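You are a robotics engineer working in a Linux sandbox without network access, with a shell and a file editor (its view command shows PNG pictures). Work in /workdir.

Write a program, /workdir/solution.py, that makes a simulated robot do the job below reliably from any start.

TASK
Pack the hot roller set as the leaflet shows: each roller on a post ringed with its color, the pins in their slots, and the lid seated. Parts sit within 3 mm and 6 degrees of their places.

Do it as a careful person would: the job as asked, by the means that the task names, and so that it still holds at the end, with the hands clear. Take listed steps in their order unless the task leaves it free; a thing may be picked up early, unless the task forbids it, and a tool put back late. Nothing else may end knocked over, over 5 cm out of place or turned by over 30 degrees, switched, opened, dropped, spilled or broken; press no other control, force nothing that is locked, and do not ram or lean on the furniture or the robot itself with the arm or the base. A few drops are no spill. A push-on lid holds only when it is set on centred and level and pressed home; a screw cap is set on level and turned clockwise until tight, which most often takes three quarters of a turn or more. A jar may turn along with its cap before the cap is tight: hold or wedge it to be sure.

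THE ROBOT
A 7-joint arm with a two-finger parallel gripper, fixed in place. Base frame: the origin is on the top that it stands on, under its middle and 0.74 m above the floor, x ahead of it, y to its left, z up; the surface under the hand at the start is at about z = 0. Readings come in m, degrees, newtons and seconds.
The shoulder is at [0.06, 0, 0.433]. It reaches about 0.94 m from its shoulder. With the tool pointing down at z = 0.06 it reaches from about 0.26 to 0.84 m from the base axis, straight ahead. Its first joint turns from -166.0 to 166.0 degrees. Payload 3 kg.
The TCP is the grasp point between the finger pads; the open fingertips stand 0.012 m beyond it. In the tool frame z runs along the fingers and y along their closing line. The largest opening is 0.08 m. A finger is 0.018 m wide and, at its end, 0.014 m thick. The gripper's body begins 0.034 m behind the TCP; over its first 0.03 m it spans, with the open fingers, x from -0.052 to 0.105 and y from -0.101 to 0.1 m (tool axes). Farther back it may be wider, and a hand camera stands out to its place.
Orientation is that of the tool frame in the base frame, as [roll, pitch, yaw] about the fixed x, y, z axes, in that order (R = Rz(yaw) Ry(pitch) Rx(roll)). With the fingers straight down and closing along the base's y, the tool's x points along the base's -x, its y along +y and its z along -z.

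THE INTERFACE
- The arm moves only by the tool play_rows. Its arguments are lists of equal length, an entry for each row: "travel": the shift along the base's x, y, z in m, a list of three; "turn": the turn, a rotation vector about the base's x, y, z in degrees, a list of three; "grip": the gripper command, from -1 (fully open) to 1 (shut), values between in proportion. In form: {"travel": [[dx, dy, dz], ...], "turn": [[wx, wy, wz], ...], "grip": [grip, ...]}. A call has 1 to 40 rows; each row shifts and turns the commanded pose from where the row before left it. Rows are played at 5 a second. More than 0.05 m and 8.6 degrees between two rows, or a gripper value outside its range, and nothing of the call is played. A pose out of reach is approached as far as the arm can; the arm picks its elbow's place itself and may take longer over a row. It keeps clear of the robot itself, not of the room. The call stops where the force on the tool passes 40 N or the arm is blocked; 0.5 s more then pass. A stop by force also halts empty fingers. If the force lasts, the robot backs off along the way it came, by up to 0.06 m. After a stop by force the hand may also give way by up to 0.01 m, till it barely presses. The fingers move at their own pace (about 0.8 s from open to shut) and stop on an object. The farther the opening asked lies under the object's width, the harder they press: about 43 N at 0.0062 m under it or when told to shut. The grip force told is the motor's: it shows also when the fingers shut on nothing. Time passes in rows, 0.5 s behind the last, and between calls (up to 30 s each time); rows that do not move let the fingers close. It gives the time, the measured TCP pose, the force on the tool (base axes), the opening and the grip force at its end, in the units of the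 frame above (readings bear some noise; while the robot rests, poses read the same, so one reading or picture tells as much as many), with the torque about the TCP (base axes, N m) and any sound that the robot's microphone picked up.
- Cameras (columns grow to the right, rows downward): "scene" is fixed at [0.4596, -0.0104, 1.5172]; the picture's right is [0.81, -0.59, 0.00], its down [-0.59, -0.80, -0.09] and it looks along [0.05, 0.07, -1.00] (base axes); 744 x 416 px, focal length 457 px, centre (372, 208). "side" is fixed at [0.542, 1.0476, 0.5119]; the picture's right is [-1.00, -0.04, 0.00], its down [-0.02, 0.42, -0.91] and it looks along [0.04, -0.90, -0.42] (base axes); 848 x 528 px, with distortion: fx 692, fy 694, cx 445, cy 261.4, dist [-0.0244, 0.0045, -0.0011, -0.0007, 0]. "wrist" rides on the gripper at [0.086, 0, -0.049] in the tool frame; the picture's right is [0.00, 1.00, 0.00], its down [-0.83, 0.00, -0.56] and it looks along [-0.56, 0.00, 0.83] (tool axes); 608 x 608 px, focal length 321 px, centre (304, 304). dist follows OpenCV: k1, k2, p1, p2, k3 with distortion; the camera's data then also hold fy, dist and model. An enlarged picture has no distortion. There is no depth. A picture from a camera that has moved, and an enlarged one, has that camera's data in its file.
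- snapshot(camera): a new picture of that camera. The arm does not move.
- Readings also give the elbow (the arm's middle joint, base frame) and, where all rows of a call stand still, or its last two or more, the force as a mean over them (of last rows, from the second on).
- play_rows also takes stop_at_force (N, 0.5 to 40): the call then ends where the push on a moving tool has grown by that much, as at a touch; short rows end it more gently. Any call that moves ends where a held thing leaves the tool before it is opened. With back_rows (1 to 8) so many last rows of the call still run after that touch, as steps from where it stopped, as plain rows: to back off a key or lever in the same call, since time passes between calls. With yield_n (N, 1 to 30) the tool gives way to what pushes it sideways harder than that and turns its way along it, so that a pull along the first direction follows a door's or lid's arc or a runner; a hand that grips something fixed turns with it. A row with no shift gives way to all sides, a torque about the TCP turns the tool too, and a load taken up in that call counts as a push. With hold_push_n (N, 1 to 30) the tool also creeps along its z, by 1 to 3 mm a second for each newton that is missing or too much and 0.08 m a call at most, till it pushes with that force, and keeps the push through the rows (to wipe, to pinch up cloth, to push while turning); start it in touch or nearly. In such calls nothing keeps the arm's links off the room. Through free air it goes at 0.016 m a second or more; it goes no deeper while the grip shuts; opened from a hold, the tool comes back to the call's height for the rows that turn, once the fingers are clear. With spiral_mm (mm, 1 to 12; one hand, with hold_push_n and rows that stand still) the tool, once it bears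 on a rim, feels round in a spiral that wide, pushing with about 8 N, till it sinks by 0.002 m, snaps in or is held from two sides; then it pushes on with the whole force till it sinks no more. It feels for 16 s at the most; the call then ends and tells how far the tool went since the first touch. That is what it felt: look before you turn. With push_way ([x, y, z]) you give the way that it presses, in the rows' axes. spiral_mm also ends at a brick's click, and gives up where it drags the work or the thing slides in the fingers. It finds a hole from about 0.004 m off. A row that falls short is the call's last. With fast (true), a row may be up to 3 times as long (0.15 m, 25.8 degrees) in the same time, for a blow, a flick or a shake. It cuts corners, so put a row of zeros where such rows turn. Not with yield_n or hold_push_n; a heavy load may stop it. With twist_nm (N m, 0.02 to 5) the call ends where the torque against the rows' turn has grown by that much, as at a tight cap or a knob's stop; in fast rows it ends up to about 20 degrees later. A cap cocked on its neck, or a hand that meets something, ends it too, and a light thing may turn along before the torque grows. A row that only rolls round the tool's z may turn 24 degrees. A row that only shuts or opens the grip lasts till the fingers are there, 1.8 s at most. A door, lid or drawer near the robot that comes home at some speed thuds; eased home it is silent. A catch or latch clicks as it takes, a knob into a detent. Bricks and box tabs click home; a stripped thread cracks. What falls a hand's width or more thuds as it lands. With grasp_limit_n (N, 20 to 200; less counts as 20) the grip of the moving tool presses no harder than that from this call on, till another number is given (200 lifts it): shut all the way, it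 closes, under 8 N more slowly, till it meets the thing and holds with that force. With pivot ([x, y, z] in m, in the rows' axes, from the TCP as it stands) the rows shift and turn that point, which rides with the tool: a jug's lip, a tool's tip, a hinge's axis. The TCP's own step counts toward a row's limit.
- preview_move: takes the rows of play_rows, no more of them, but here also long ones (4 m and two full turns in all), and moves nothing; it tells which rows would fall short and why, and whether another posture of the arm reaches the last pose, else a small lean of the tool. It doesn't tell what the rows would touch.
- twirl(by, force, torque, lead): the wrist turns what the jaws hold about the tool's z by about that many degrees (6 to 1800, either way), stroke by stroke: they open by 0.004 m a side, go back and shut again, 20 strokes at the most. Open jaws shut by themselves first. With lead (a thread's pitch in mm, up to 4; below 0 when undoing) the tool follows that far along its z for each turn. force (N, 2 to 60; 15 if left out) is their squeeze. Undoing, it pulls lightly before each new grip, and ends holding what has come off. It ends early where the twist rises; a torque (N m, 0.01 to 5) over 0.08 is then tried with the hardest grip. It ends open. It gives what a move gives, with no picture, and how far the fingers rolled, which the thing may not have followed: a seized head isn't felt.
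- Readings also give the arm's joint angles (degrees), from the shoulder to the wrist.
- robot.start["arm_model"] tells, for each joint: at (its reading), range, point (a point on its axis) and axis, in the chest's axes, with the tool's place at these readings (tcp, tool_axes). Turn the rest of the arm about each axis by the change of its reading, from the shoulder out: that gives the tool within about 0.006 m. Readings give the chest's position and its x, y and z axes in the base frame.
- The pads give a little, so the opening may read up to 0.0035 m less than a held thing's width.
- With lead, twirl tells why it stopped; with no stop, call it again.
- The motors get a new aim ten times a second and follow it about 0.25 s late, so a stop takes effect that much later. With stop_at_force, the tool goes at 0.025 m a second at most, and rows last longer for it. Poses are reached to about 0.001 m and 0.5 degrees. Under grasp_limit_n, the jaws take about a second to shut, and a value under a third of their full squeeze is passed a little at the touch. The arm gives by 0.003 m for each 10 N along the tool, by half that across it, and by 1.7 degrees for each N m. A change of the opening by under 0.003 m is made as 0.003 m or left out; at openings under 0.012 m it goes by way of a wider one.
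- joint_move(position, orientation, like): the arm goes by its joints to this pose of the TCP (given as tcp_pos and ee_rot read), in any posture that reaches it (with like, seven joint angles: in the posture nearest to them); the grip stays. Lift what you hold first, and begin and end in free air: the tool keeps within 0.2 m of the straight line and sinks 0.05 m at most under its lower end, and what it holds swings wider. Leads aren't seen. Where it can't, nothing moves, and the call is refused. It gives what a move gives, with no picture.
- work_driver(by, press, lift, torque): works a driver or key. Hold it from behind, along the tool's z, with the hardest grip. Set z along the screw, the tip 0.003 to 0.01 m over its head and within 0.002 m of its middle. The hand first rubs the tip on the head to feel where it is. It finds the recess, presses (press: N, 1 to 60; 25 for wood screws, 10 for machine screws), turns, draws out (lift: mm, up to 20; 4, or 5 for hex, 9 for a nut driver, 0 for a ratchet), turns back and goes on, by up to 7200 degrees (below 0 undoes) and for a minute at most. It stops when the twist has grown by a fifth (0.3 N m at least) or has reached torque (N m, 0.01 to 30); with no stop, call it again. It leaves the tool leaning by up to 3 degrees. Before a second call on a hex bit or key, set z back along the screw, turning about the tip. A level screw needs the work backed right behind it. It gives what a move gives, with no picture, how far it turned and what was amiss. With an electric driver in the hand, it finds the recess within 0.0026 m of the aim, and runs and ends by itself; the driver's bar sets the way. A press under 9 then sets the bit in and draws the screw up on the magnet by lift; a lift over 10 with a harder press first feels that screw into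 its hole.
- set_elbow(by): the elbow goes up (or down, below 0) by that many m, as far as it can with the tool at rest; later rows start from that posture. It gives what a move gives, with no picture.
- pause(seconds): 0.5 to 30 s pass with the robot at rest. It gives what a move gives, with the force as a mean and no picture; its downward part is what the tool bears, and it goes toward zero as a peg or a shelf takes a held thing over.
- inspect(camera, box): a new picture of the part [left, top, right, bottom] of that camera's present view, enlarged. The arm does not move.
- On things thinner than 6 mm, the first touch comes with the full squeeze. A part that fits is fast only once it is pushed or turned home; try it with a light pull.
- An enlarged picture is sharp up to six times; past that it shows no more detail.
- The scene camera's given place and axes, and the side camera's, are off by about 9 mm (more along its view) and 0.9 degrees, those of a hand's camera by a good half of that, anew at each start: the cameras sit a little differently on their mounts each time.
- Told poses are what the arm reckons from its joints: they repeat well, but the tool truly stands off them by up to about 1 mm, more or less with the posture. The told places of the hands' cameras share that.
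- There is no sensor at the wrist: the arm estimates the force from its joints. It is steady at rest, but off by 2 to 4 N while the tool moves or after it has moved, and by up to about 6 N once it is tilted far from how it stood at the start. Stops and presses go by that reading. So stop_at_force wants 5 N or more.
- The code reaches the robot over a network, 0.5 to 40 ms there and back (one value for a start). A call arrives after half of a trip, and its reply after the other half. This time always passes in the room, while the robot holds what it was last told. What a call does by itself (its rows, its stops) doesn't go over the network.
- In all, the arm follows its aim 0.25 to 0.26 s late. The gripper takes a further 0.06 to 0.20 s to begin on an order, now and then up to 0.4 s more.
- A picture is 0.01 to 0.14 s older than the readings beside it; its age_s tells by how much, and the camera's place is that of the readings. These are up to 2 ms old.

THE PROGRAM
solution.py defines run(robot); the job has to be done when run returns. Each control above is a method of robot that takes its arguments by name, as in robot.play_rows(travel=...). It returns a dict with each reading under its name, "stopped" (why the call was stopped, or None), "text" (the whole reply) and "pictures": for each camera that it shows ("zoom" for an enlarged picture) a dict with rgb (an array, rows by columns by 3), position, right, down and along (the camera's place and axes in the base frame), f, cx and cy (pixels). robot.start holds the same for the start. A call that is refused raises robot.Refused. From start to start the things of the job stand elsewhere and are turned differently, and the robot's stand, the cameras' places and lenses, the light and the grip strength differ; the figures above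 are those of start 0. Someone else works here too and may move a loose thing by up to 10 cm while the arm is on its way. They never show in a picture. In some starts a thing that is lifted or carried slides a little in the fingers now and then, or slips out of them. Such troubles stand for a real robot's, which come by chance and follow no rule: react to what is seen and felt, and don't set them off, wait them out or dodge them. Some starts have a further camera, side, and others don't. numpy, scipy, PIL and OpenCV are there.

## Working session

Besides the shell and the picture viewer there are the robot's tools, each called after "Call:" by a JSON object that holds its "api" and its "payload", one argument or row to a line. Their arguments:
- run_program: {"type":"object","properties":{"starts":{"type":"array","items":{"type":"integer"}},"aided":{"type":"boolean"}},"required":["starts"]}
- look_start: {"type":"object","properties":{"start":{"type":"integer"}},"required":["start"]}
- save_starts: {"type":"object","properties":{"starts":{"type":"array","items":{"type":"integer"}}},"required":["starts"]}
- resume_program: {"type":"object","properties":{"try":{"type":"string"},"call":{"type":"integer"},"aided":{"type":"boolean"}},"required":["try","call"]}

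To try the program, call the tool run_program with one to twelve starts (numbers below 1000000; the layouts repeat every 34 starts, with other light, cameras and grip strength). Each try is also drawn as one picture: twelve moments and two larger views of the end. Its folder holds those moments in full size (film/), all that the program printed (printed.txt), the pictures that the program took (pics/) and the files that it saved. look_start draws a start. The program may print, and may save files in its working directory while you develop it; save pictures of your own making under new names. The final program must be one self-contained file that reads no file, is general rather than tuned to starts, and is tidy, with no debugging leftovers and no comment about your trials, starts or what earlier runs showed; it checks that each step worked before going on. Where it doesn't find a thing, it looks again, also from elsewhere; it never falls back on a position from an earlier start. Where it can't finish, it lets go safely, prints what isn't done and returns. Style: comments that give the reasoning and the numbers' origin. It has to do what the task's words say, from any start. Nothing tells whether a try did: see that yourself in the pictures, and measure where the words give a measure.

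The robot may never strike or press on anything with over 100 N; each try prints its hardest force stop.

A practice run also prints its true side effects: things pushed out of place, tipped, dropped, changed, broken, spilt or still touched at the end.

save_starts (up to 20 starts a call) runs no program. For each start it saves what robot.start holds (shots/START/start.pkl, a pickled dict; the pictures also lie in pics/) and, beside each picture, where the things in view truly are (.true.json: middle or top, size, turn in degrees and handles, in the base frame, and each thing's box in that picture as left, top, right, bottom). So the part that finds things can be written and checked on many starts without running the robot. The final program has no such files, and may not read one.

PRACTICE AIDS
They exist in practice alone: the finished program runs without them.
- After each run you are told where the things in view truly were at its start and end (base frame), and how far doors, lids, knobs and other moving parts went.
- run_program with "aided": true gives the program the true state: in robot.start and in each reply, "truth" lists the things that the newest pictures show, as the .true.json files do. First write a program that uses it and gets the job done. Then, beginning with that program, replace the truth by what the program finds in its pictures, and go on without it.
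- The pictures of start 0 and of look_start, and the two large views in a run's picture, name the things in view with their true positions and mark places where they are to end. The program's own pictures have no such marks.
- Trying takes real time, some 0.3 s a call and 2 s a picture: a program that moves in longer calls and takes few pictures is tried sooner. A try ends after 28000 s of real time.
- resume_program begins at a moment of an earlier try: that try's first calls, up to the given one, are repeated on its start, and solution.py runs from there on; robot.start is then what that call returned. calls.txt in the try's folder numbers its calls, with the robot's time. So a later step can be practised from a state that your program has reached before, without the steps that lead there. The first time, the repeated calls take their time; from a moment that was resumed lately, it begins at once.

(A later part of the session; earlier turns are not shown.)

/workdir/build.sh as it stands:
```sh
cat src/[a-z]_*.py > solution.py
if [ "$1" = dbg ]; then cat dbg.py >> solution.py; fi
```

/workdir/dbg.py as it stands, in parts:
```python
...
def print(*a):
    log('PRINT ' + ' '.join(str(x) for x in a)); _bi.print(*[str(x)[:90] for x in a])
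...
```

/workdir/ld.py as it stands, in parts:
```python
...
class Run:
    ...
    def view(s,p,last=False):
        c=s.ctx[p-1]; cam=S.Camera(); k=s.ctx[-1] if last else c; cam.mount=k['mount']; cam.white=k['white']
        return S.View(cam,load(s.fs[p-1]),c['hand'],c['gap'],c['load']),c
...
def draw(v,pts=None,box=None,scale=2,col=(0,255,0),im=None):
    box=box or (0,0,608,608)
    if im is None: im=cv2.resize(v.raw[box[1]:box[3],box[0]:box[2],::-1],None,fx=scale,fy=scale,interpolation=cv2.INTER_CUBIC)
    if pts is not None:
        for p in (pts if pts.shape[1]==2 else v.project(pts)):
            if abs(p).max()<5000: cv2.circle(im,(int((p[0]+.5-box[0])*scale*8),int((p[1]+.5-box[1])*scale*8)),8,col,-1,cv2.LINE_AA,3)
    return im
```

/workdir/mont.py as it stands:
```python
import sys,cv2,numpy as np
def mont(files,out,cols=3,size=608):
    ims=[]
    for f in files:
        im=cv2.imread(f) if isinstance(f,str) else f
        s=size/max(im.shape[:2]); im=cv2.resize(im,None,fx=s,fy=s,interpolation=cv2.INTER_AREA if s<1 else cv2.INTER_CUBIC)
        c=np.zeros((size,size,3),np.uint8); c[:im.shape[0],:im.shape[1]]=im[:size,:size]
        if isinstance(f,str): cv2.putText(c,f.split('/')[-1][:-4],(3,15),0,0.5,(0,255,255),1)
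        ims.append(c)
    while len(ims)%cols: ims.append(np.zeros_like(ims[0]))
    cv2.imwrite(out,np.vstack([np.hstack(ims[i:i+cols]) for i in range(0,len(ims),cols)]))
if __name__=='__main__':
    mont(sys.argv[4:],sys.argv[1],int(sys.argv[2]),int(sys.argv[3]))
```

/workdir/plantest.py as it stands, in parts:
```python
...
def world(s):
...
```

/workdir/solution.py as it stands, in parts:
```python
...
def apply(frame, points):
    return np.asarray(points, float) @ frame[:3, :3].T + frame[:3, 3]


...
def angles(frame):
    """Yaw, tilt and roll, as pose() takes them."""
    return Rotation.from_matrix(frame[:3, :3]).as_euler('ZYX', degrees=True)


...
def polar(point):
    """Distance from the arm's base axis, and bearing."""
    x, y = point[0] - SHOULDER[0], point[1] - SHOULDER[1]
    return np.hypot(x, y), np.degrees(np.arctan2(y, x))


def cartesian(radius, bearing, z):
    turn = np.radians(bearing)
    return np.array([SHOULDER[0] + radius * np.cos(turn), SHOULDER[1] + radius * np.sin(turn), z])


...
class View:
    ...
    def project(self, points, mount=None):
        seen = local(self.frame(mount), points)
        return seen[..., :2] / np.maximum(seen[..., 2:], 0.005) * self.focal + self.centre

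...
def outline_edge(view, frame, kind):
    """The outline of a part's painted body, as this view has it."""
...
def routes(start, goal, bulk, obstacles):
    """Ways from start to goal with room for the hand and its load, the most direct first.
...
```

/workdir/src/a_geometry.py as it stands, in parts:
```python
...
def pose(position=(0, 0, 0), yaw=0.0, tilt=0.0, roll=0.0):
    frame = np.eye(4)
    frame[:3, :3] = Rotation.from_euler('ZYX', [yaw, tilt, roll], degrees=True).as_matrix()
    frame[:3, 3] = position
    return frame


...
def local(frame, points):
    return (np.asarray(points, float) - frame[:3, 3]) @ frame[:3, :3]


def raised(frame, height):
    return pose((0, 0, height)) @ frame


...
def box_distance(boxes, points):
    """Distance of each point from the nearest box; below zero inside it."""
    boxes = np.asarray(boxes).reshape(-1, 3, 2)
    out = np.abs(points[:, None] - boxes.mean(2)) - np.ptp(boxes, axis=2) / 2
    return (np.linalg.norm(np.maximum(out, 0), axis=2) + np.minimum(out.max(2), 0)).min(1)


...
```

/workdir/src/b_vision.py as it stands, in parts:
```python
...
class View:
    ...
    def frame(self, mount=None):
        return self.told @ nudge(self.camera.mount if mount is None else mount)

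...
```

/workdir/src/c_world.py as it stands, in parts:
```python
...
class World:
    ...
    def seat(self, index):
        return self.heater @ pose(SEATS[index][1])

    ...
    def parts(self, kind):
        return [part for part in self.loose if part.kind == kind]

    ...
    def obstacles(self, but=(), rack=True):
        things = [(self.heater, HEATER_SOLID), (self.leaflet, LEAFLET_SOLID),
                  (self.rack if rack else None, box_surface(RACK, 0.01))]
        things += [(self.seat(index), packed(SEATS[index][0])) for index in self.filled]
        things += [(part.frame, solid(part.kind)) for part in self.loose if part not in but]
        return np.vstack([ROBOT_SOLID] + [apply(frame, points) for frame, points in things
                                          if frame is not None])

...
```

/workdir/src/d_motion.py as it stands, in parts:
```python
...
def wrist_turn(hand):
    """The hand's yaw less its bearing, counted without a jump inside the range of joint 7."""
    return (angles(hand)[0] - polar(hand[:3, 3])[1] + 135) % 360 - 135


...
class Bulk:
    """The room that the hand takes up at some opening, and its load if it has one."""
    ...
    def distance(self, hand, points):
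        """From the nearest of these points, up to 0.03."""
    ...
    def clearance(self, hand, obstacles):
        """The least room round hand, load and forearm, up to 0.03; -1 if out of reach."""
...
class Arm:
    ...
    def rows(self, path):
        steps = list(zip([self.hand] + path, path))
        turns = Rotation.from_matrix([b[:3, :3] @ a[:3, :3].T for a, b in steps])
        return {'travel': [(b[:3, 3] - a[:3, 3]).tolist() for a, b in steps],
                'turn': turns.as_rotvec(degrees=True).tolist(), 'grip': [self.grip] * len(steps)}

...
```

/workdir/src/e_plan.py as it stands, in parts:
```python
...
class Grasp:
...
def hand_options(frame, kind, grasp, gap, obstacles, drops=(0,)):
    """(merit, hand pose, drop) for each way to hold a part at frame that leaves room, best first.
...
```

```bash
cd /workdir; for s in 45 65 80; do sed -n '/plan pin/,$p' runs/012_start$s/log.txt | grep -v "heater True" | head -32 | cut -c1-150; echo ======; done
```

```text
[222 p39 t296] plan pin m-3.2 z0.062 [ 0. 20.] w0.006 s0.0080 pick r0.26 [-72.  20.] place r0.28 [-66.  20.] drop 0.000 seat None
[226 p40 t308] approach True ERR(-2.3 0.6 0.0 yaw-3.1 tilt 3)
[229 p40 t313] grip gap 0.0055
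[233 p40 t318] seek pin missing 0 near [ 0.226 -0.162  0.   ]
[238 p41 t322] plan pin m-9.5 z0.062 [90. 40.] w0.023 s0.0080 pick r0.17 [24. 40.] place r0.34 [19. 40.] drop 0.003 seat 9
[242 p42 t329] approach False ERR(0.4 -1.1 0.0 yaw-13.0 tilt 7)
[243 p42 t329] plan pin m-10.9 z0.062 [90. 40.] w0.023 s0.0080 pick r0.17 [37. 40.] place r0.34 [19. 40.] drop 0.003 seat 9
[247 p43 t333] approach True ERR(1.5 -0.9 0.0 yaw-0.0 tilt 7)
[250 p43 t338] grip gap 0.0225
   true in hand [-1.6  0.5 -0.3] tilt 7 gap 0.0225
[257 p44 t348] move short 19.6 guarded 10 F [-3.5, -1.5, 0.7] STOP
   true in hand [-1.8  0.3 -1.1] tilt 8 gap 0.0225
[264 p45 t354] move short 19.3 guarded 10 F [-2.8, -2.1, 1.2] STOP
   true in hand [-2.   0.2 -0.3] tilt 9 gap 0.0225
[271 p46 t360] move short 19.0 guarded 10 F [-1.2, -3.6, -0.3] STOP
   true in hand [-2.9  0.  -1.3] tilt 10 gap 0.0225
[278 p47 t366] move short 18.5 guarded 10 F [-2.2, -0.5, -0.1] STOP
   true in hand [-4.  -0.3 -1. ] tilt 11 gap 0.0225
[285 p48 t373] move short 18.1 guarded 10 F [-2.4, -2.2, -0.5] STOP
   true in hand [-3.8 -0.6 -1.2] tilt 12 gap 0.0225
[292 p49 t379] move short 17.6 guarded 10 F [-0.8, -2.1, -0.5] STOP
   true in hand [-5.4  0.4 -1.4] tilt 16 gap 0.0225
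[302 p51 t389] seated 9 False share 0.40 off [-2.9 -0.8  0. ] [-0.6  0.   0. ]
[305 p52 t393] seated 9 False share 0.10 off [-3.5  0.1  0. ] [3.8 0.  0. ]
[308 p53 t398] seated 9 False share 0.19 off [ 3.  -2.4  0. ] [5.6 0.  0. ]
[311 p54 t402] seated 9 False share 0.21 off [-0.6  3.3  0. ] [-0.2  0.   0. ]
[311 p54 t402] PRINT Setback: a pin is not seated.
[311 p54 t402] seek pin missing 1 near [ 0.056 -0.337  0.049]
[326 p59 t410] locate pin near [ 0.067 -0.292  0.04 ] share 0.69 -> [ 0.065 -0.276  0.01 ] axis [-0.31  0.79  0.53] ERR(-19.1 -23.4 -5.2 yaw13.2 tilt 
[326 p59 t410] adopt [ 0.065 -0.276  0.01 ]* [-0.31  0.79  0.53] filled 9
[328 p59 t410] plan pin* m-2.9 z0.062 [ 0. 50.] w0.006 s0.0080 pick r0.27 [21. -8.] place r0.43 [-76.  50.] drop 0.003 seat 13
[332 p60 t418] approach True ERR(-19.1 -23.4 -5.2 yaw13.2 tilt 90)
======
[332 p50 t379] plan pin m3.2 z0.062 [0. 0.] w0.006 s0.0080 pick r0.34 [100.   0.] place r0.37 [98.  0.] drop 0.000 seat None
[336 p51 t392] approach True ERR(-0.7 -0.7 -0.0 yaw1.0 tilt 3)
[339 p51 t397] grip gap 0.0055
[343 p51 t402] seek pin missing 0 near [0.305 0.193 0.   ]
[348 p52 t404] plan pin m-8.7 z0.062 [90. 30.] w0.023 s0.0080 pick r0.30 [10. 30.] place r0.47 [52. 30.] drop 0.003 seat 13
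[352 p53 t410] approach True ERR(-1.7 -3.2 -0.0 yaw-0.4 tilt 7)
[355 p53 t416] grip gap 0.0225
   true in hand [ 2.  -0.   1.3] tilt 7 gap 0.0225
[362 p54 t426] move short 20.4 guarded 10 F [0.4, 1.5, 1.9] STOP
   true in hand [1.7 0.3 1.8] tilt 7 gap 0.0225
[369 p55 t432] move short 20.1 guarded 10 F [2.5, 1.7, 0.7] STOP
   true in hand [2.8 0.1 1.7] tilt 7 gap 0.0225
[376 p56 t439] move short 20.0 guarded 10 F [1.2, 0.1, 1.2] STOP
   true in hand [ 2.3 -0.4  2.3] tilt 7 gap 0.0225
[383 p57 t445] move short 19.9 guarded 10 F [3.3, 1.3, -0.1] STOP
   true in hand [2.2 0.8 2.4] tilt 8 gap 0.0225
[390 p58 t451] move short 19.6 guarded 10 F [1.4, -0.3, 1.8] STOP
   true in hand [2.1 0.2 1.8] tilt 7 gap 0.0225
[400 p60 t460] seated 13 False share 0.40 off [5.3 2.8 0. ] [0.3 0.  0. ]
[403 p61 t464] seated 13 False share 0.10 off [6.1 5.2 0. ] [1.6 0.  0. ]
[406 p62 t467] seated 13 False share 0.15 off [-6.8 -3.   0. ] [28.7  0.   0. ]
[409 p63 t471] seated 13 False share 0.69 off [13.4  5.1  0. ] [-7.8  0.   0. ]
[409 p63 t471] PRINT Setback: a pin is not seated.
[409 p63 t471] seek pin missing 1 near [ 0.527 -0.062  0.049]
[424 p68 t485] locate pin near [ 0.507 -0.067  0.04 ] share 0.50 -> [ 0.522 -0.068  0.075] axis [ 0.6  -0.14  0.79] ERR(-29.2 -11.6 -15.7 yaw21.3 tilt
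[424 p68 t485] adopt [ 0.522 -0.068  0.075]* [ 0.6  -0.14  0.79] filled 9
[426 p68 t485] plan pin m2.4 z0.062 [ 0. 30.] w0.006 s0.0080 pick r0.25 [-78.  30.] place r0.42 [-28.  30.] drop 0.003 seat 9
[430 p69 t493] approach True ERR(2.0 2.5 -0.0 yaw3.8 tilt 7)
[433 p69 t498] grip gap 0.0055
   true in hand [-0.3 -0.6  0.8] tilt 1 gap 0.0055
[443 p71 t512] seated 9 True share 0.96 off [-0.1  2.4  0. ] [0.5 0.  0. ]
[445 p71 t512] plan pin m4.2 z0.062 [0. 0.] w0.006 s0.0080 pick r0.28 [-80.   0.] place r0.43 [-31.   0.] drop 0.014 seat 10
======
[222 p39 t294] plan pin m-1.1 z0.062 [ 0. 20.] w0.006 s0.0080 pick r0.24 [-23.  20.] place r0.24 [-16.  20.] drop 0.000 seat None
[226 p40 t304] approach True ERR(1.6 1.2 0.0 yaw1.3 tilt 3)
[229 p40 t308] grip gap 0.0053
[233 p40 t314] seek pin missing 0 near [ 0.18  -0.213  0.   ]
[238 p41 t317] plan pin m-5.8 z0.062 [90. 30.] w0.023 s0.0080 pick r0.25 [68. 30.] place r0.59 [45. 30.] drop 0.003 seat 13
[242 p42 t324] approach True ERR(2.6 -0.3 0.0 yaw-0.4 tilt 5)
[245 p42 t329] grip gap 0.0224
   true in hand [-2.2  0.2 -1.4] tilt 4 gap 0.0224
[252 p43 t339] move short 20.0 guarded 10 F [-0.2, 1.5, -2.6] STOP
   true in hand [-3.3  0.5 -1.2] tilt 7 gap 0.0224
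[259 p44 t346] move short 19.3 guarded 10 F [-0.6, 1.2, -1.4] STOP
   true in hand [-4.4 -0.3 -1.4] tilt 9 gap 0.0224
[266 p45 t352] move short 19.1 guarded 10 F [-0.4, 0.9, -1.5] STOP
   true in hand [-4.9  0.3 -1.1] tilt 11 gap 0.0224
[273 p46 t358] move short 18.5 guarded 10 F [-0.7, 1.1, -2.1] STOP
   true in hand [-6.2  0.3 -1.6] tilt 12 gap 0.0224
[280 p47 t365] move short 17.6 guarded 10 F [-0.4, 1.3, -1.0] STOP
   true in hand [-6.7  0.7 -1.9] tilt 14 gap 0.0224
[287 p48 t371] move short 17.1 guarded 10 F [-1.5, 0.2, -1.6] STOP
   true in hand [-7.8  0.1 -1.7] tilt 17 gap 0.0224
[294 p49 t378] move short 16.1 guarded 10 F [-1.1, 1.1, -2.7] STOP
   true in hand [-9.   0.8 -1.5] tilt 19 gap 0.0224
[301 p50 t384] move short 15.2 guarded 10 F [-0.3, 1.6, -1.9] STOP
   true in hand [-10.2  -0.1  -1.9] tilt 23 gap 0.0224
[308 p51 t391] move short 13.2 guarded 10 F [-0.3, 0.8, -1.9] STOP
[312 p52 t394] seated 13 False share 0.44 off [-6.2  2.1  0. ] [-1.7  0.   0. ]
[315 p53 t397] seated 13 False share 0.17 off [-2.8  1.3  0. ] [4. 0. 0.]
[318 p54 t401] seated 13 False share 0.25 off [ 1.3 -5.5  0. ] [-3.9  0.   0. ]
[321 p55 t404] seated 13 False share 0.19 off [-5.7 -3.4  0. ] [13.2  0.   0. ]
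[321 p55 t404] PRINT Setback: a pin is not seated.
[321 p55 t404] seek pin missing 1 near [ 0.435 -0.45   0.049]
[337 p60 t418] locate pin near [ 0.523 -0.468  0.04 ] share 0.91 -> [ 0.529 -0.465  0.012] axis [ 0.66 -0.75 -0.03] ERR(-0.6 -0.4 0.8 yaw-0.2 tilt 90)
======
```

```bash
cd /workdir && for s in 60; do sed -n '/plan pin/,$p' runs/012_start$s/log.txt | grep -v "heater True" | head -16 | cut -c1-190; echo ======; done; N=14 W=150 python3 rep.py 012 70;  N=14 W=150 python3 rep.py 012 41
```

```text
[221 p39 t285] plan pin m-2.7 z0.062 [ 0. 20.] w0.006 s0.0080 pick r0.26 [-61.  20.] place r0.25 [-67.  20.] drop 0.000 seat None
[225 p40 t293] approach True ERR(0.3 -1.2 0.0 yaw-1.2 tilt 3)
[228 p40 t298] grip gap 0.0055
[232 p40 t304] seek pin missing 0 near [0.227 0.108 0.   ]
[240 p42 t314] plan pin m2.0 z0.062 [ 0. 40.] w0.006 s0.0080 pick r0.16 [-46.  40.] place r0.33 [32. 40.] drop 0.003 seat 13
[245 p43 t326] approach True ERR(1.8 3.3 0.0 yaw2.0 tilt 7)
[247 p43 t329] move short 15.0 guarded 10 F [0.8, 2.1, 2.3] STOP
[248 p43 t332] PRINT Setback: the fingers did not get hold of the pin.
[248 p43 t332] seek pin missing 0 near [0.21  0.053 0.058]
[248 p43 t332] PRINT Setback: there is no place to look from.
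[250 p43 t332] plan pin m0.8 z0.062 [ 0. 40.] w0.006 s0.0080 pick r0.16 [-39.  40.] place r0.35 [35. 40.] drop 0.003 seat 12
[254 p44 t334] approach True ERR(1.6 3.3 0.0 yaw3.2 tilt 7)
[256 p44 t337] move short 15.0 guarded 10 F [1.3, 2.2, 2.9] STOP
[257 p44 t340] PRINT Setback: the fingers did not get hold of the pin.
[257 p44 t340] seek pin missing 0 near [0.21  0.053 0.058]
[257 p44 t340] PRINT Setback: there is no place to look from.
======
== runs/012_start70 DONE previews failed 47 cpu 48 sim 621
   small m11.9 z0.050 [ 0. 20.] w0.026 s0.0080 pick r0.48 [14. 20.] place r0.24 [27. 20.] drop 0.000 seat 7
   [259] play_rows stopped=stopped in row 4: the held thing left the tool; the commanded pose is  []
[261 p36 t304] PRINT Setback: the small roller slipped out of the fingers.
[261 p36 t304] seek small missing 1 near [ 0.482 -0.226  0.185]
[276 p41 t321] locate small near [ 0.485 -0.234  0.04 ] share 0.98 -> [ 0.495 -0.239  0.013] axis [ 0.98 -0.17  0.02] ERR(0.5 0.1 0.2 tilt 90)
[276 p41 t321] adopt [ 0.495 -0.239  0.013]* [ 0.98 -0.17  0.  ] filled 8
[278 p41 t321] plan small* m-2.1 z0.058 [90. 65.] w0.026 s0.0120 pick r0.52 [198. -25.] place r0.24 [87. 65.] drop 0.021 seat 7
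[287 p42 t337] PRINT Setback: there is no free way for the arm.
[292 p42 t344] seek small missing 1 near [ 0.495 -0.239  0.013]
[307 p47 t361] locate small near [ 0.504 -0.244  0.04 ] share 0.96 -> [ 0.495 -0.24   0.013] axis [ 0.98 -0.19  0.  ] ERR(0.2 0.3 0.2 tilt 90)
[307 p47 t361] adopt [ 0.495 -0.24   0.013]* [ 0.98 -0.19  0.  ] filled 8
[309 p47 t361] plan small* m-6.8 z0.058 [-90. -45.] w0.026 s0.0120 pick r0.52 [17. 45.] place r0.24 [133. -45.] drop 0.028 seat 7
   pin m-8.4 z0.062 [90. 40.] w0.023 s0.0080 pick r0.48 [107.  40.] place r0.17 [-31.  40.] drop 0.003 seat 9
[346 p53 t420] move short 19.7 guarded 10 F [-0.6, 0.5, 0.5] STOP
[353 p54 t426] move short 19.6 guarded 10 F [0.4, -0.9, 1.3] STOP
[360 p55 t433] move short 18.3 guarded 10 F [-0.4, 1.7, 1.4] STOP
== runs/012_start41 DONE previews failed 0 cpu 39 sim 457
   pin m1.3 z0.065 [ 0. 10.] w0.006 s0.0080 pick r0.54 [32. 10.] place r0.41 [18. 10.] drop 0.014 seat 13
[320 p55 t407] seated 3 False
   lid m15.4 z0.098 [0. 0.] w0.016 s0.0080 pick r0.71 [-27.   0.] place r0.32 [32.  0.] drop 0.000 seat 14
   [334] play_rows stopped=stopped in row 2: the held thing left the tool; the commanded pose is  []
[336 p57 t427] PRINT Setback: the lid slipped out of the fingers.
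[336 p57 t427] seek lid missing 1 near [0.723 0.258 0.158]
```

```bash
cd /workdir && sh build.sh && cat > t11.py <<'EOF'
import sys,numpy as np, solution as S, plantest as P
def lean(a,piv=.008): return S.pose((0,0,piv),roll=a)@S.pose((0,0,-piv))
def table(frame,obs,gapf,drops,leans):
    out={}
    for g in G:
        best=None
        for a in leans:
            o=S.hand_options(frame@lean(a),'pin',g,gapf(g),obs,drops)
            if o and (best is None or o[0][0]>best[0]): best=(o[0][0],a,o[0][2])
        if best: out[g]=best
    return out
G=[S.Grasp(S.pose((0,0,S.PIN_HEIGHT+up),0,t),.006,c+abs(t)/5) for t in (0,10,-10,20,-20,30,-30,40,-40,50,-50,60) for up,c in ((0,0),(.003,3))]
for s in map(int,sys.argv[1:]):
    w=P.world(s); w.loose=[p for p in w.loose if p.kind in('pin','lid')]; w.filled=set(range(9)); pins=w.parts('pin')
    for L,L2 in (((0,),(0,)),((0,5,-5),(0,5,-5)),((0,6,-6),(0,8,-8))):
        obs=w.obstacles(but=pins)
        pk=[table(p.frame,obs,lambda g:.014,(0,),L) for p in pins]
        pl=[table(w.seat(i),obs,lambda g:.006,(.007,.0138),L2) for i in range(9,14)]
        M=np.array([[max([a[g][0]+b[g][0]-g.cost for g in a if g in b],default=-99) for b in pl] for a in pk])
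        import itertools
        best=max(itertools.permutations(range(5)),key=lambda q:sorted(M[range(5),q]))
        print(s,L[-1],L2[-1],np.round(M[range(5),best]).astype(int),'picks',[len(a) for a in pk],'places',[len(b) for b in pl],flush=True)
EOF
export OMP_NUM_THREADS=1; (python3 t11.py 2 11 12 20 > o1.txt &  python3 t11.py 23 24 26 31 > o2.txt; wait); cat o1.txt o2.txt
```

```text
2 0 0 [ -3   5   7   7 -99] picks [12, 11, 11, 17, 14] places [2, 2, 4, 6, 6]
2 -5 -5 [-2  5  5  7  8] picks [19, 13, 12, 18, 16] places [2, 4, 4, 6, 10]
2 -6 -8 [ 3  4  6  8 10] picks [22, 14, 12, 18, 16] places [4, 4, 8, 8, 14]
11 0 0 [-99  -4  -3  -3   8] picks [0, 3, 4, 4, 10] places [24, 24, 24, 24, 24]
11 -5 -5 [-99   0   2   6  11] picks [0, 8, 7, 8, 15] places [24, 24, 24, 24, 24]
11 -6 -8 [-99   0   3   7  11] picks [0, 8, 7, 9, 16] places [24, 24, 24, 24, 24]
12 0 0 [  9   9   9  11 -99] picks [18, 18, 18, 22, 0] places [24, 24, 24, 24, 24]
12 -5 -5 [  9   9  10  11 -99] picks [18, 18, 22, 22, 0] places [24, 24, 24, 24, 24]
12 -6 -8 [  9   9  10  11 -99] picks [18, 18, 22, 22, 0] places [24, 24, 24, 24, 24]
20 0 0 [-3  5  7  9 11] picks [24, 20, 18, 16, 8] places [2, 4, 8, 12, 24]
20 -5 -5 [ 4  6  8 12 11] picks [24, 20, 19, 16, 8] places [4, 8, 12, 24, 24]
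20 -6 -8 [ 3  6 10 12 11] picks [24, 21, 19, 16, 8] places [4, 8, 16, 24, 24]
23 0 0 [ 2  9 11 13 11] picks [2, 4, 6, 12, 14] places [24, 24, 24, 24, 24]
23 -5 -5 [ 8  9 11 13 11] picks [5, 6, 10, 14, 14] places [24, 24, 24, 24, 24]
23 -6 -8 [ 8 10 12 13 11] picks [6, 8, 12, 14, 14] places [24, 24, 24, 24, 24]
24 0 0 [5 5 7 7 9] picks [4, 4, 9, 10, 16] places [8, 12, 20, 24, 24]
24 -5 -5 [ 5  6  7  8 10] picks [4, 8, 10, 14, 20] places [12, 18, 24, 24, 24]
24 -6 -8 [5 6 7 7 9] picks [4, 8, 10, 14, 20] places [12, 24, 24, 24, 24]
26 0 0 [-99   2   7   9   9] picks [0, 2, 4, 8, 10] places [19, 19, 20, 18, 16]
26 -5 -5 [-99   6   7   9  10] picks [0, 4, 4, 8, 16] places [19, 19, 20, 19, 18]
26 -6 -8 [ 3  6  8  9 12] picks [2, 4, 8, 8, 17] places [19, 19, 20, 19, 18]
31 0 0 [-5  4 12 12 13] picks [1, 4, 12, 14, 18] places [24, 24, 24, 24, 24]
31 -5 -5 [ 3  9 12 12 13] picks [3, 8, 14, 14, 18] places [24, 24, 24, 24, 24]
31 -6 -8 [ 3  9 12 12 13] picks [3, 8, 14, 15, 18] places [24, 24, 24, 24, 24]
```

```bash
cd /workdir && cat > t12.py <<'EOF'
import sys,numpy as np, solution as S, plantest as P
def lean(a,piv=.008): return S.pose((0,0,piv),roll=a)@S.pose((0,0,-piv))
for s,at in ((11,(.168,-.13)),(12,(.263,-.191)),(26,(.229,.039))):
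    w=P.world(s); w.loose=[p for p in w.loose if p.kind in('pin','lid')]; w.filled=set(range(9)); pins=w.parts('pin')
    p=min(pins,key=lambda p:np.linalg.norm(p.frame[:2,3]-at)); obs=w.obstacles(but=pins); b=S.Bulk(.014); rows=[]
    for up in (0,.003,.006):
      for t in range(-60,61,10):
        for a in (0,6,-6):
          for y in (0,180):
            h=p.frame@lean(a)@S.pose(yaw=y)@S.pose((0,0,S.PIN_HEIGHT+up),0,t)
            c=b.clearance(h,obs); c2=b.clearance(S.raised(h,.06),obs)
            d=[b.distance(h,obs[i:i+1]) for i in range(len(obs))] if False else None
            rows.append((min(c,c2),c,c2,up,t,a,y,h))
    rows.sort(key=lambda r:-r[0]); print(s)
    for r in rows[:6]:
        h=r[-1]; near=obs[np.linalg.norm(obs-h[:3,3],axis=1)<.3]; k=np.argmin(S.box_distance(b.groups[0][1],S.local(h,near)))
        print('  %.4f %.4f %.4f up %.3f t %d lean %d yaw %d'%r[:-1],'turn %.0f'%S.wrist_turn(h),np.round(near[k],3),np.round(S.local(h,near[k]),3))
EOF
python3 t12.py
```

```text
11
  -0.0015 -0.0015 0.0115 up 0.000 t 50 lean 0 yaw 0 turn -42 [ 0.137 -0.14   0.08 ] [-0.004 -0.031  0.017]
  -0.0015 -0.0015 0.0115 up 0.000 t -50 lean 0 yaw 180 turn 138 [ 0.137 -0.14   0.08 ] [0.004 0.031 0.017]
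  -0.0020 -0.0020 0.0145 up 0.003 t 50 lean 0 yaw 0 turn -42 [ 0.137 -0.14   0.09 ] [-0.009 -0.031  0.022]
  -0.0020 -0.0020 0.0145 up 0.003 t -50 lean 0 yaw 180 turn 138 [ 0.137 -0.14   0.09 ] [0.009 0.031 0.022]
  -0.0033 -0.0033 0.0097 up 0.000 t -50 lean 6 yaw 180 turn 147 [ 0.137 -0.14   0.08 ] [0.006 0.024 0.019]
  -0.0033 -0.0033 0.0097 up 0.000 t 50 lean 6 yaw 0 turn -33 [ 0.137 -0.14   0.08 ] [-0.006 -0.024  0.019]
12
  0.0037 0.0037 0.0300 up 0.006 t 10 lean 6 yaw 0 turn -38 [ 0.357 -0.211  0.108] [0.026 0.1   0.031]
  0.0037 0.0037 0.0300 up 0.006 t -10 lean 6 yaw 180 turn 142 [ 0.357 -0.211  0.108] [-0.026 -0.1    0.031]
  0.0010 0.0010 0.0300 up 0.003 t -10 lean 6 yaw 180 turn 142 [ 0.359 -0.207  0.108] [-0.022 -0.102  0.033]
  0.0010 0.0010 0.0300 up 0.003 t 10 lean 6 yaw 0 turn -38 [ 0.359 -0.207  0.108] [0.022 0.102 0.033]
  0.0004 0.0004 0.0300 up 0.000 t -10 lean 6 yaw 180 turn 142 [ 0.359 -0.207  0.108] [-0.022 -0.102  0.036]
  0.0004 0.0004 0.0300 up 0.000 t 10 lean 6 yaw 0 turn -38 [ 0.359 -0.207  0.108] [0.022 0.102 0.036]
26
  0.0063 0.0063 0.0300 up 0.003 t 30 lean -6 yaw 0 turn -40 [ 0.255 -0.061  0.108] [ 0.038 -0.093  0.056]
  0.0048 0.0048 0.0300 up 0.000 t 30 lean -6 yaw 0 turn -40 [ 0.255 -0.061  0.108] [ 0.037 -0.093  0.059]
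  -0.0022 -0.0022 0.0300 up 0.006 t 40 lean -6 yaw 0 turn -42 [ 0.257 -0.056  0.108] [ 0.03  -0.088  0.061]
  -0.0041 -0.0041 0.0300 up 0.003 t 40 lean -6 yaw 0 turn -42 [ 0.257 -0.056  0.108] [ 0.028 -0.088  0.063]
  -0.0061 -0.0061 0.0300 up 0.000 t 40 lean -6 yaw 0 turn -42 [ 0.257 -0.056  0.108] [ 0.026 -0.088  0.065]
  -0.0081 -0.0081 0.0300 up 0.006 t 40 lean 0 yaw 0 turn -35 [ 0.255 -0.061  0.108] [ 0.024 -0.083  0.067]
```

```bash
cd /workdir && cat > t13.py <<'EOF'
from ld import *
import solution as S
R=Run('012_start60'); ims=[]
for p in (39,41,43,44):
    v,c=R.view(p); w=R.world(p+1)
    print('p',p)
    tr=sorted([t for t in c['truth'] if 'pin' in t['name']],key=lambda t:t['centre'][1])
    print('  truth',[(np.round(np.array(t['centre'][:2])*1000,1).tolist(),t['tilt']) for t in tr])
    print('  world',[np.round(x.frame[:2,3]*1000,1).tolist() for x in sorted(w.parts('pin'),key=lambda x:x.frame[1,3])])
    ctr=v.project(np.array([[.225,.09,.05]]))[0].astype(int); box=(max(ctr[0]-150,0),max(ctr[1]-150,0),min(ctr[0]+150,608),min(ctr[1]+150,608))
    im=draw(v,None,box,2.5)
    for x in w.parts('pin'): im=draw(v,S.apply(x.frame,S.outline_edge(v,x.frame,'pin')[0]),box,2.5,im=im)
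    ims.append(im)
mont(ims,'pics/m.png',2,600)
EOF
python3 t13.py
```

```text
p 39
  truth [([229.0, 39.0], 3), ([240.0, 67.0], 3), ([252.0, 94.0], 3), ([262.0, 119.0], 3), ([273.0, 147.0], 3)]
  world [[230.5, 38.7], [241.5, 66.9], [252.7, 94.6], [262.0, 116.9], [273.2, 144.6]]
p 41
  truth [([208.0, 50.0], 7), ([217.0, 75.0], 2), ([228.0, 103.0], 4), ([238.0, 130.0], 7), ([249.0, 161.0], 1)]
  world [[205.5, 54.9], [216.6, 82.7], [237.1, 133.0], [248.1, 160.8]]
p 43
  truth [([208.0, 50.0], 7), ([217.0, 75.0], 2), ([228.0, 103.0], 4), ([238.0, 130.0], 7), ([249.0, 161.0], 1)]
  world [[209.8, 53.3], [216.6, 82.7], [227.8, 101.4], [237.6, 127.7], [249.4, 161.8]]
p 44
  truth [([208.0, 50.0], 7), ([217.0, 75.0], 3), ([228.0, 103.0], 4), ([238.0, 130.0], 7), ([249.0, 162.0], 2)]
  world [[209.6, 53.3], [216.6, 82.7], [227.4, 101.2], [237.4, 127.8], [249.5, 162.6]]
```

View /workdir/pics/m.png

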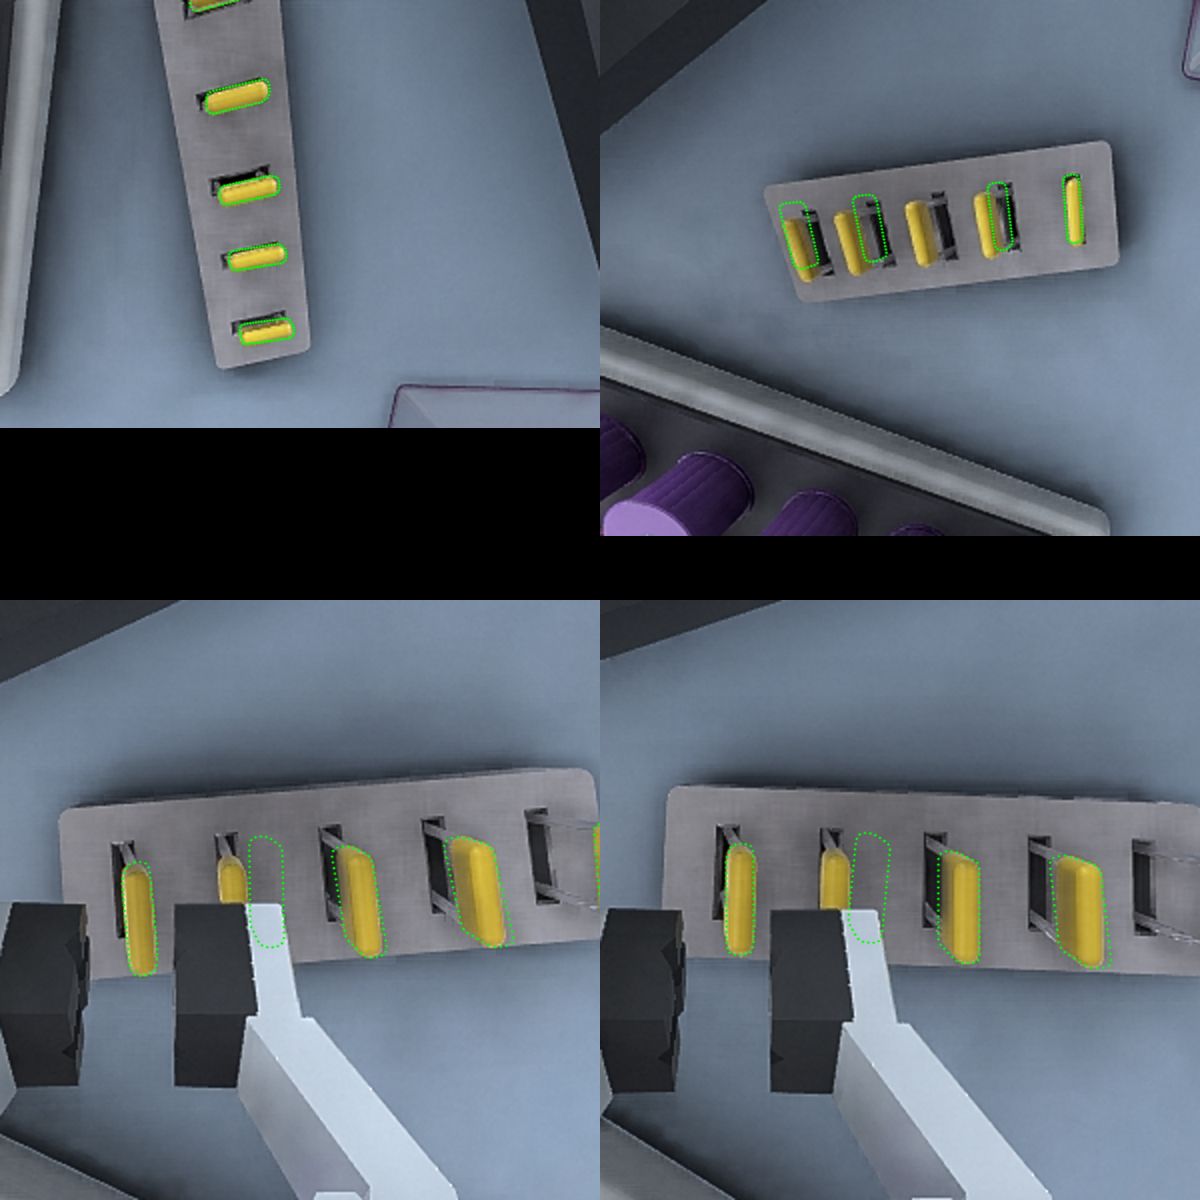

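```bash
cd /workdir && cat > t14.py <<'EOF'
from ld import *
import solution as S, itertools
R=Run('012_start60'); v,c=R.view(43); w=R.world(44); h=c['hand']; obs=w.obstacles(); b=S.Bulk(.014)
print(np.round(S.polar(h[:3,3]),3),h[2,3],S.wrist_turn(h),S.angles(h),b.clearance(h,obs))
for z in (0,.005,.01,.02,.04): print(z,b.clearance(S.raised(h,z),obs))
point=np.array([.21,.053,.058]); radius,bearing=S.polar(point)
for rise,option in itertools.product((0,.06,.12),range(-90,181,30)):
    hand=S.pose(S.cartesian(.27,bearing,.2+rise),bearing+option)@S.pose((.025,0,0))
    print(rise,option,'%.3f %.3f'%(S.local(hand,point)[0],b.clearance(hand,obs)),len(list(itertools.islice(S.routes(h,hand,b,obs),2))) if b.clearance(hand,obs)>.02 else '',end=' | ')
EOF
python3 t14.py
```

```text
[ 0.156 21.104] 0.1259 -46.60363270071768 [-25.5  40.2  -0.1] 0.020098527738784833
0 0.020098527738784833
0.005 0.02062324369599592
0.01 -1.0
0.02 -1.0
0.04 -1.0
0 -90 -0.025 -1.000  | 0 -60 -0.080 -1.000  | 0 -30 -0.121 -1.000  | 0 0 -0.136 -1.000  | 0 30 -0.121 -1.000  | 0 60 -0.080 -1.000  | 0 90 -0.025 -1.000  | 0 120 0.030 -1.000  | 0 150 0.071 -1.000  | 0 180 0.086 -1.000  | 0.06 -90 -0.025 -1.000  | 0.06 -60 -0.080 -1.000  | 0.06 -30 -0.121 -1.000  | 0.06 0 -0.136 -1.000  | 0.06 30 -0.121 -1.000  | 0.06 60 -0.080 -1.000  | 0.06 90 -0.025 -1.000  | 0.06 120 0.030 -1.000  | 0.06 150 0.071 -1.000  | 0.06 180 0.086 -1.000  | 0.12 -90 -0.025 -1.000  | 0.12 -60 -0.080 0.030 2 | 0.12 -30 -0.121 0.030 2 | 0.12 0 -0.136 0.030 2 | 0.12 30 -0.121 0.030 2 | 0.12 60 -0.080 0.030 2 | 0.12 90 -0.025 -1.000  | 0.12 120 0.030 -1.000  | 0.12 150 0.071 -1.000  | 0.12 180 0.086 -1.000  | 
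```

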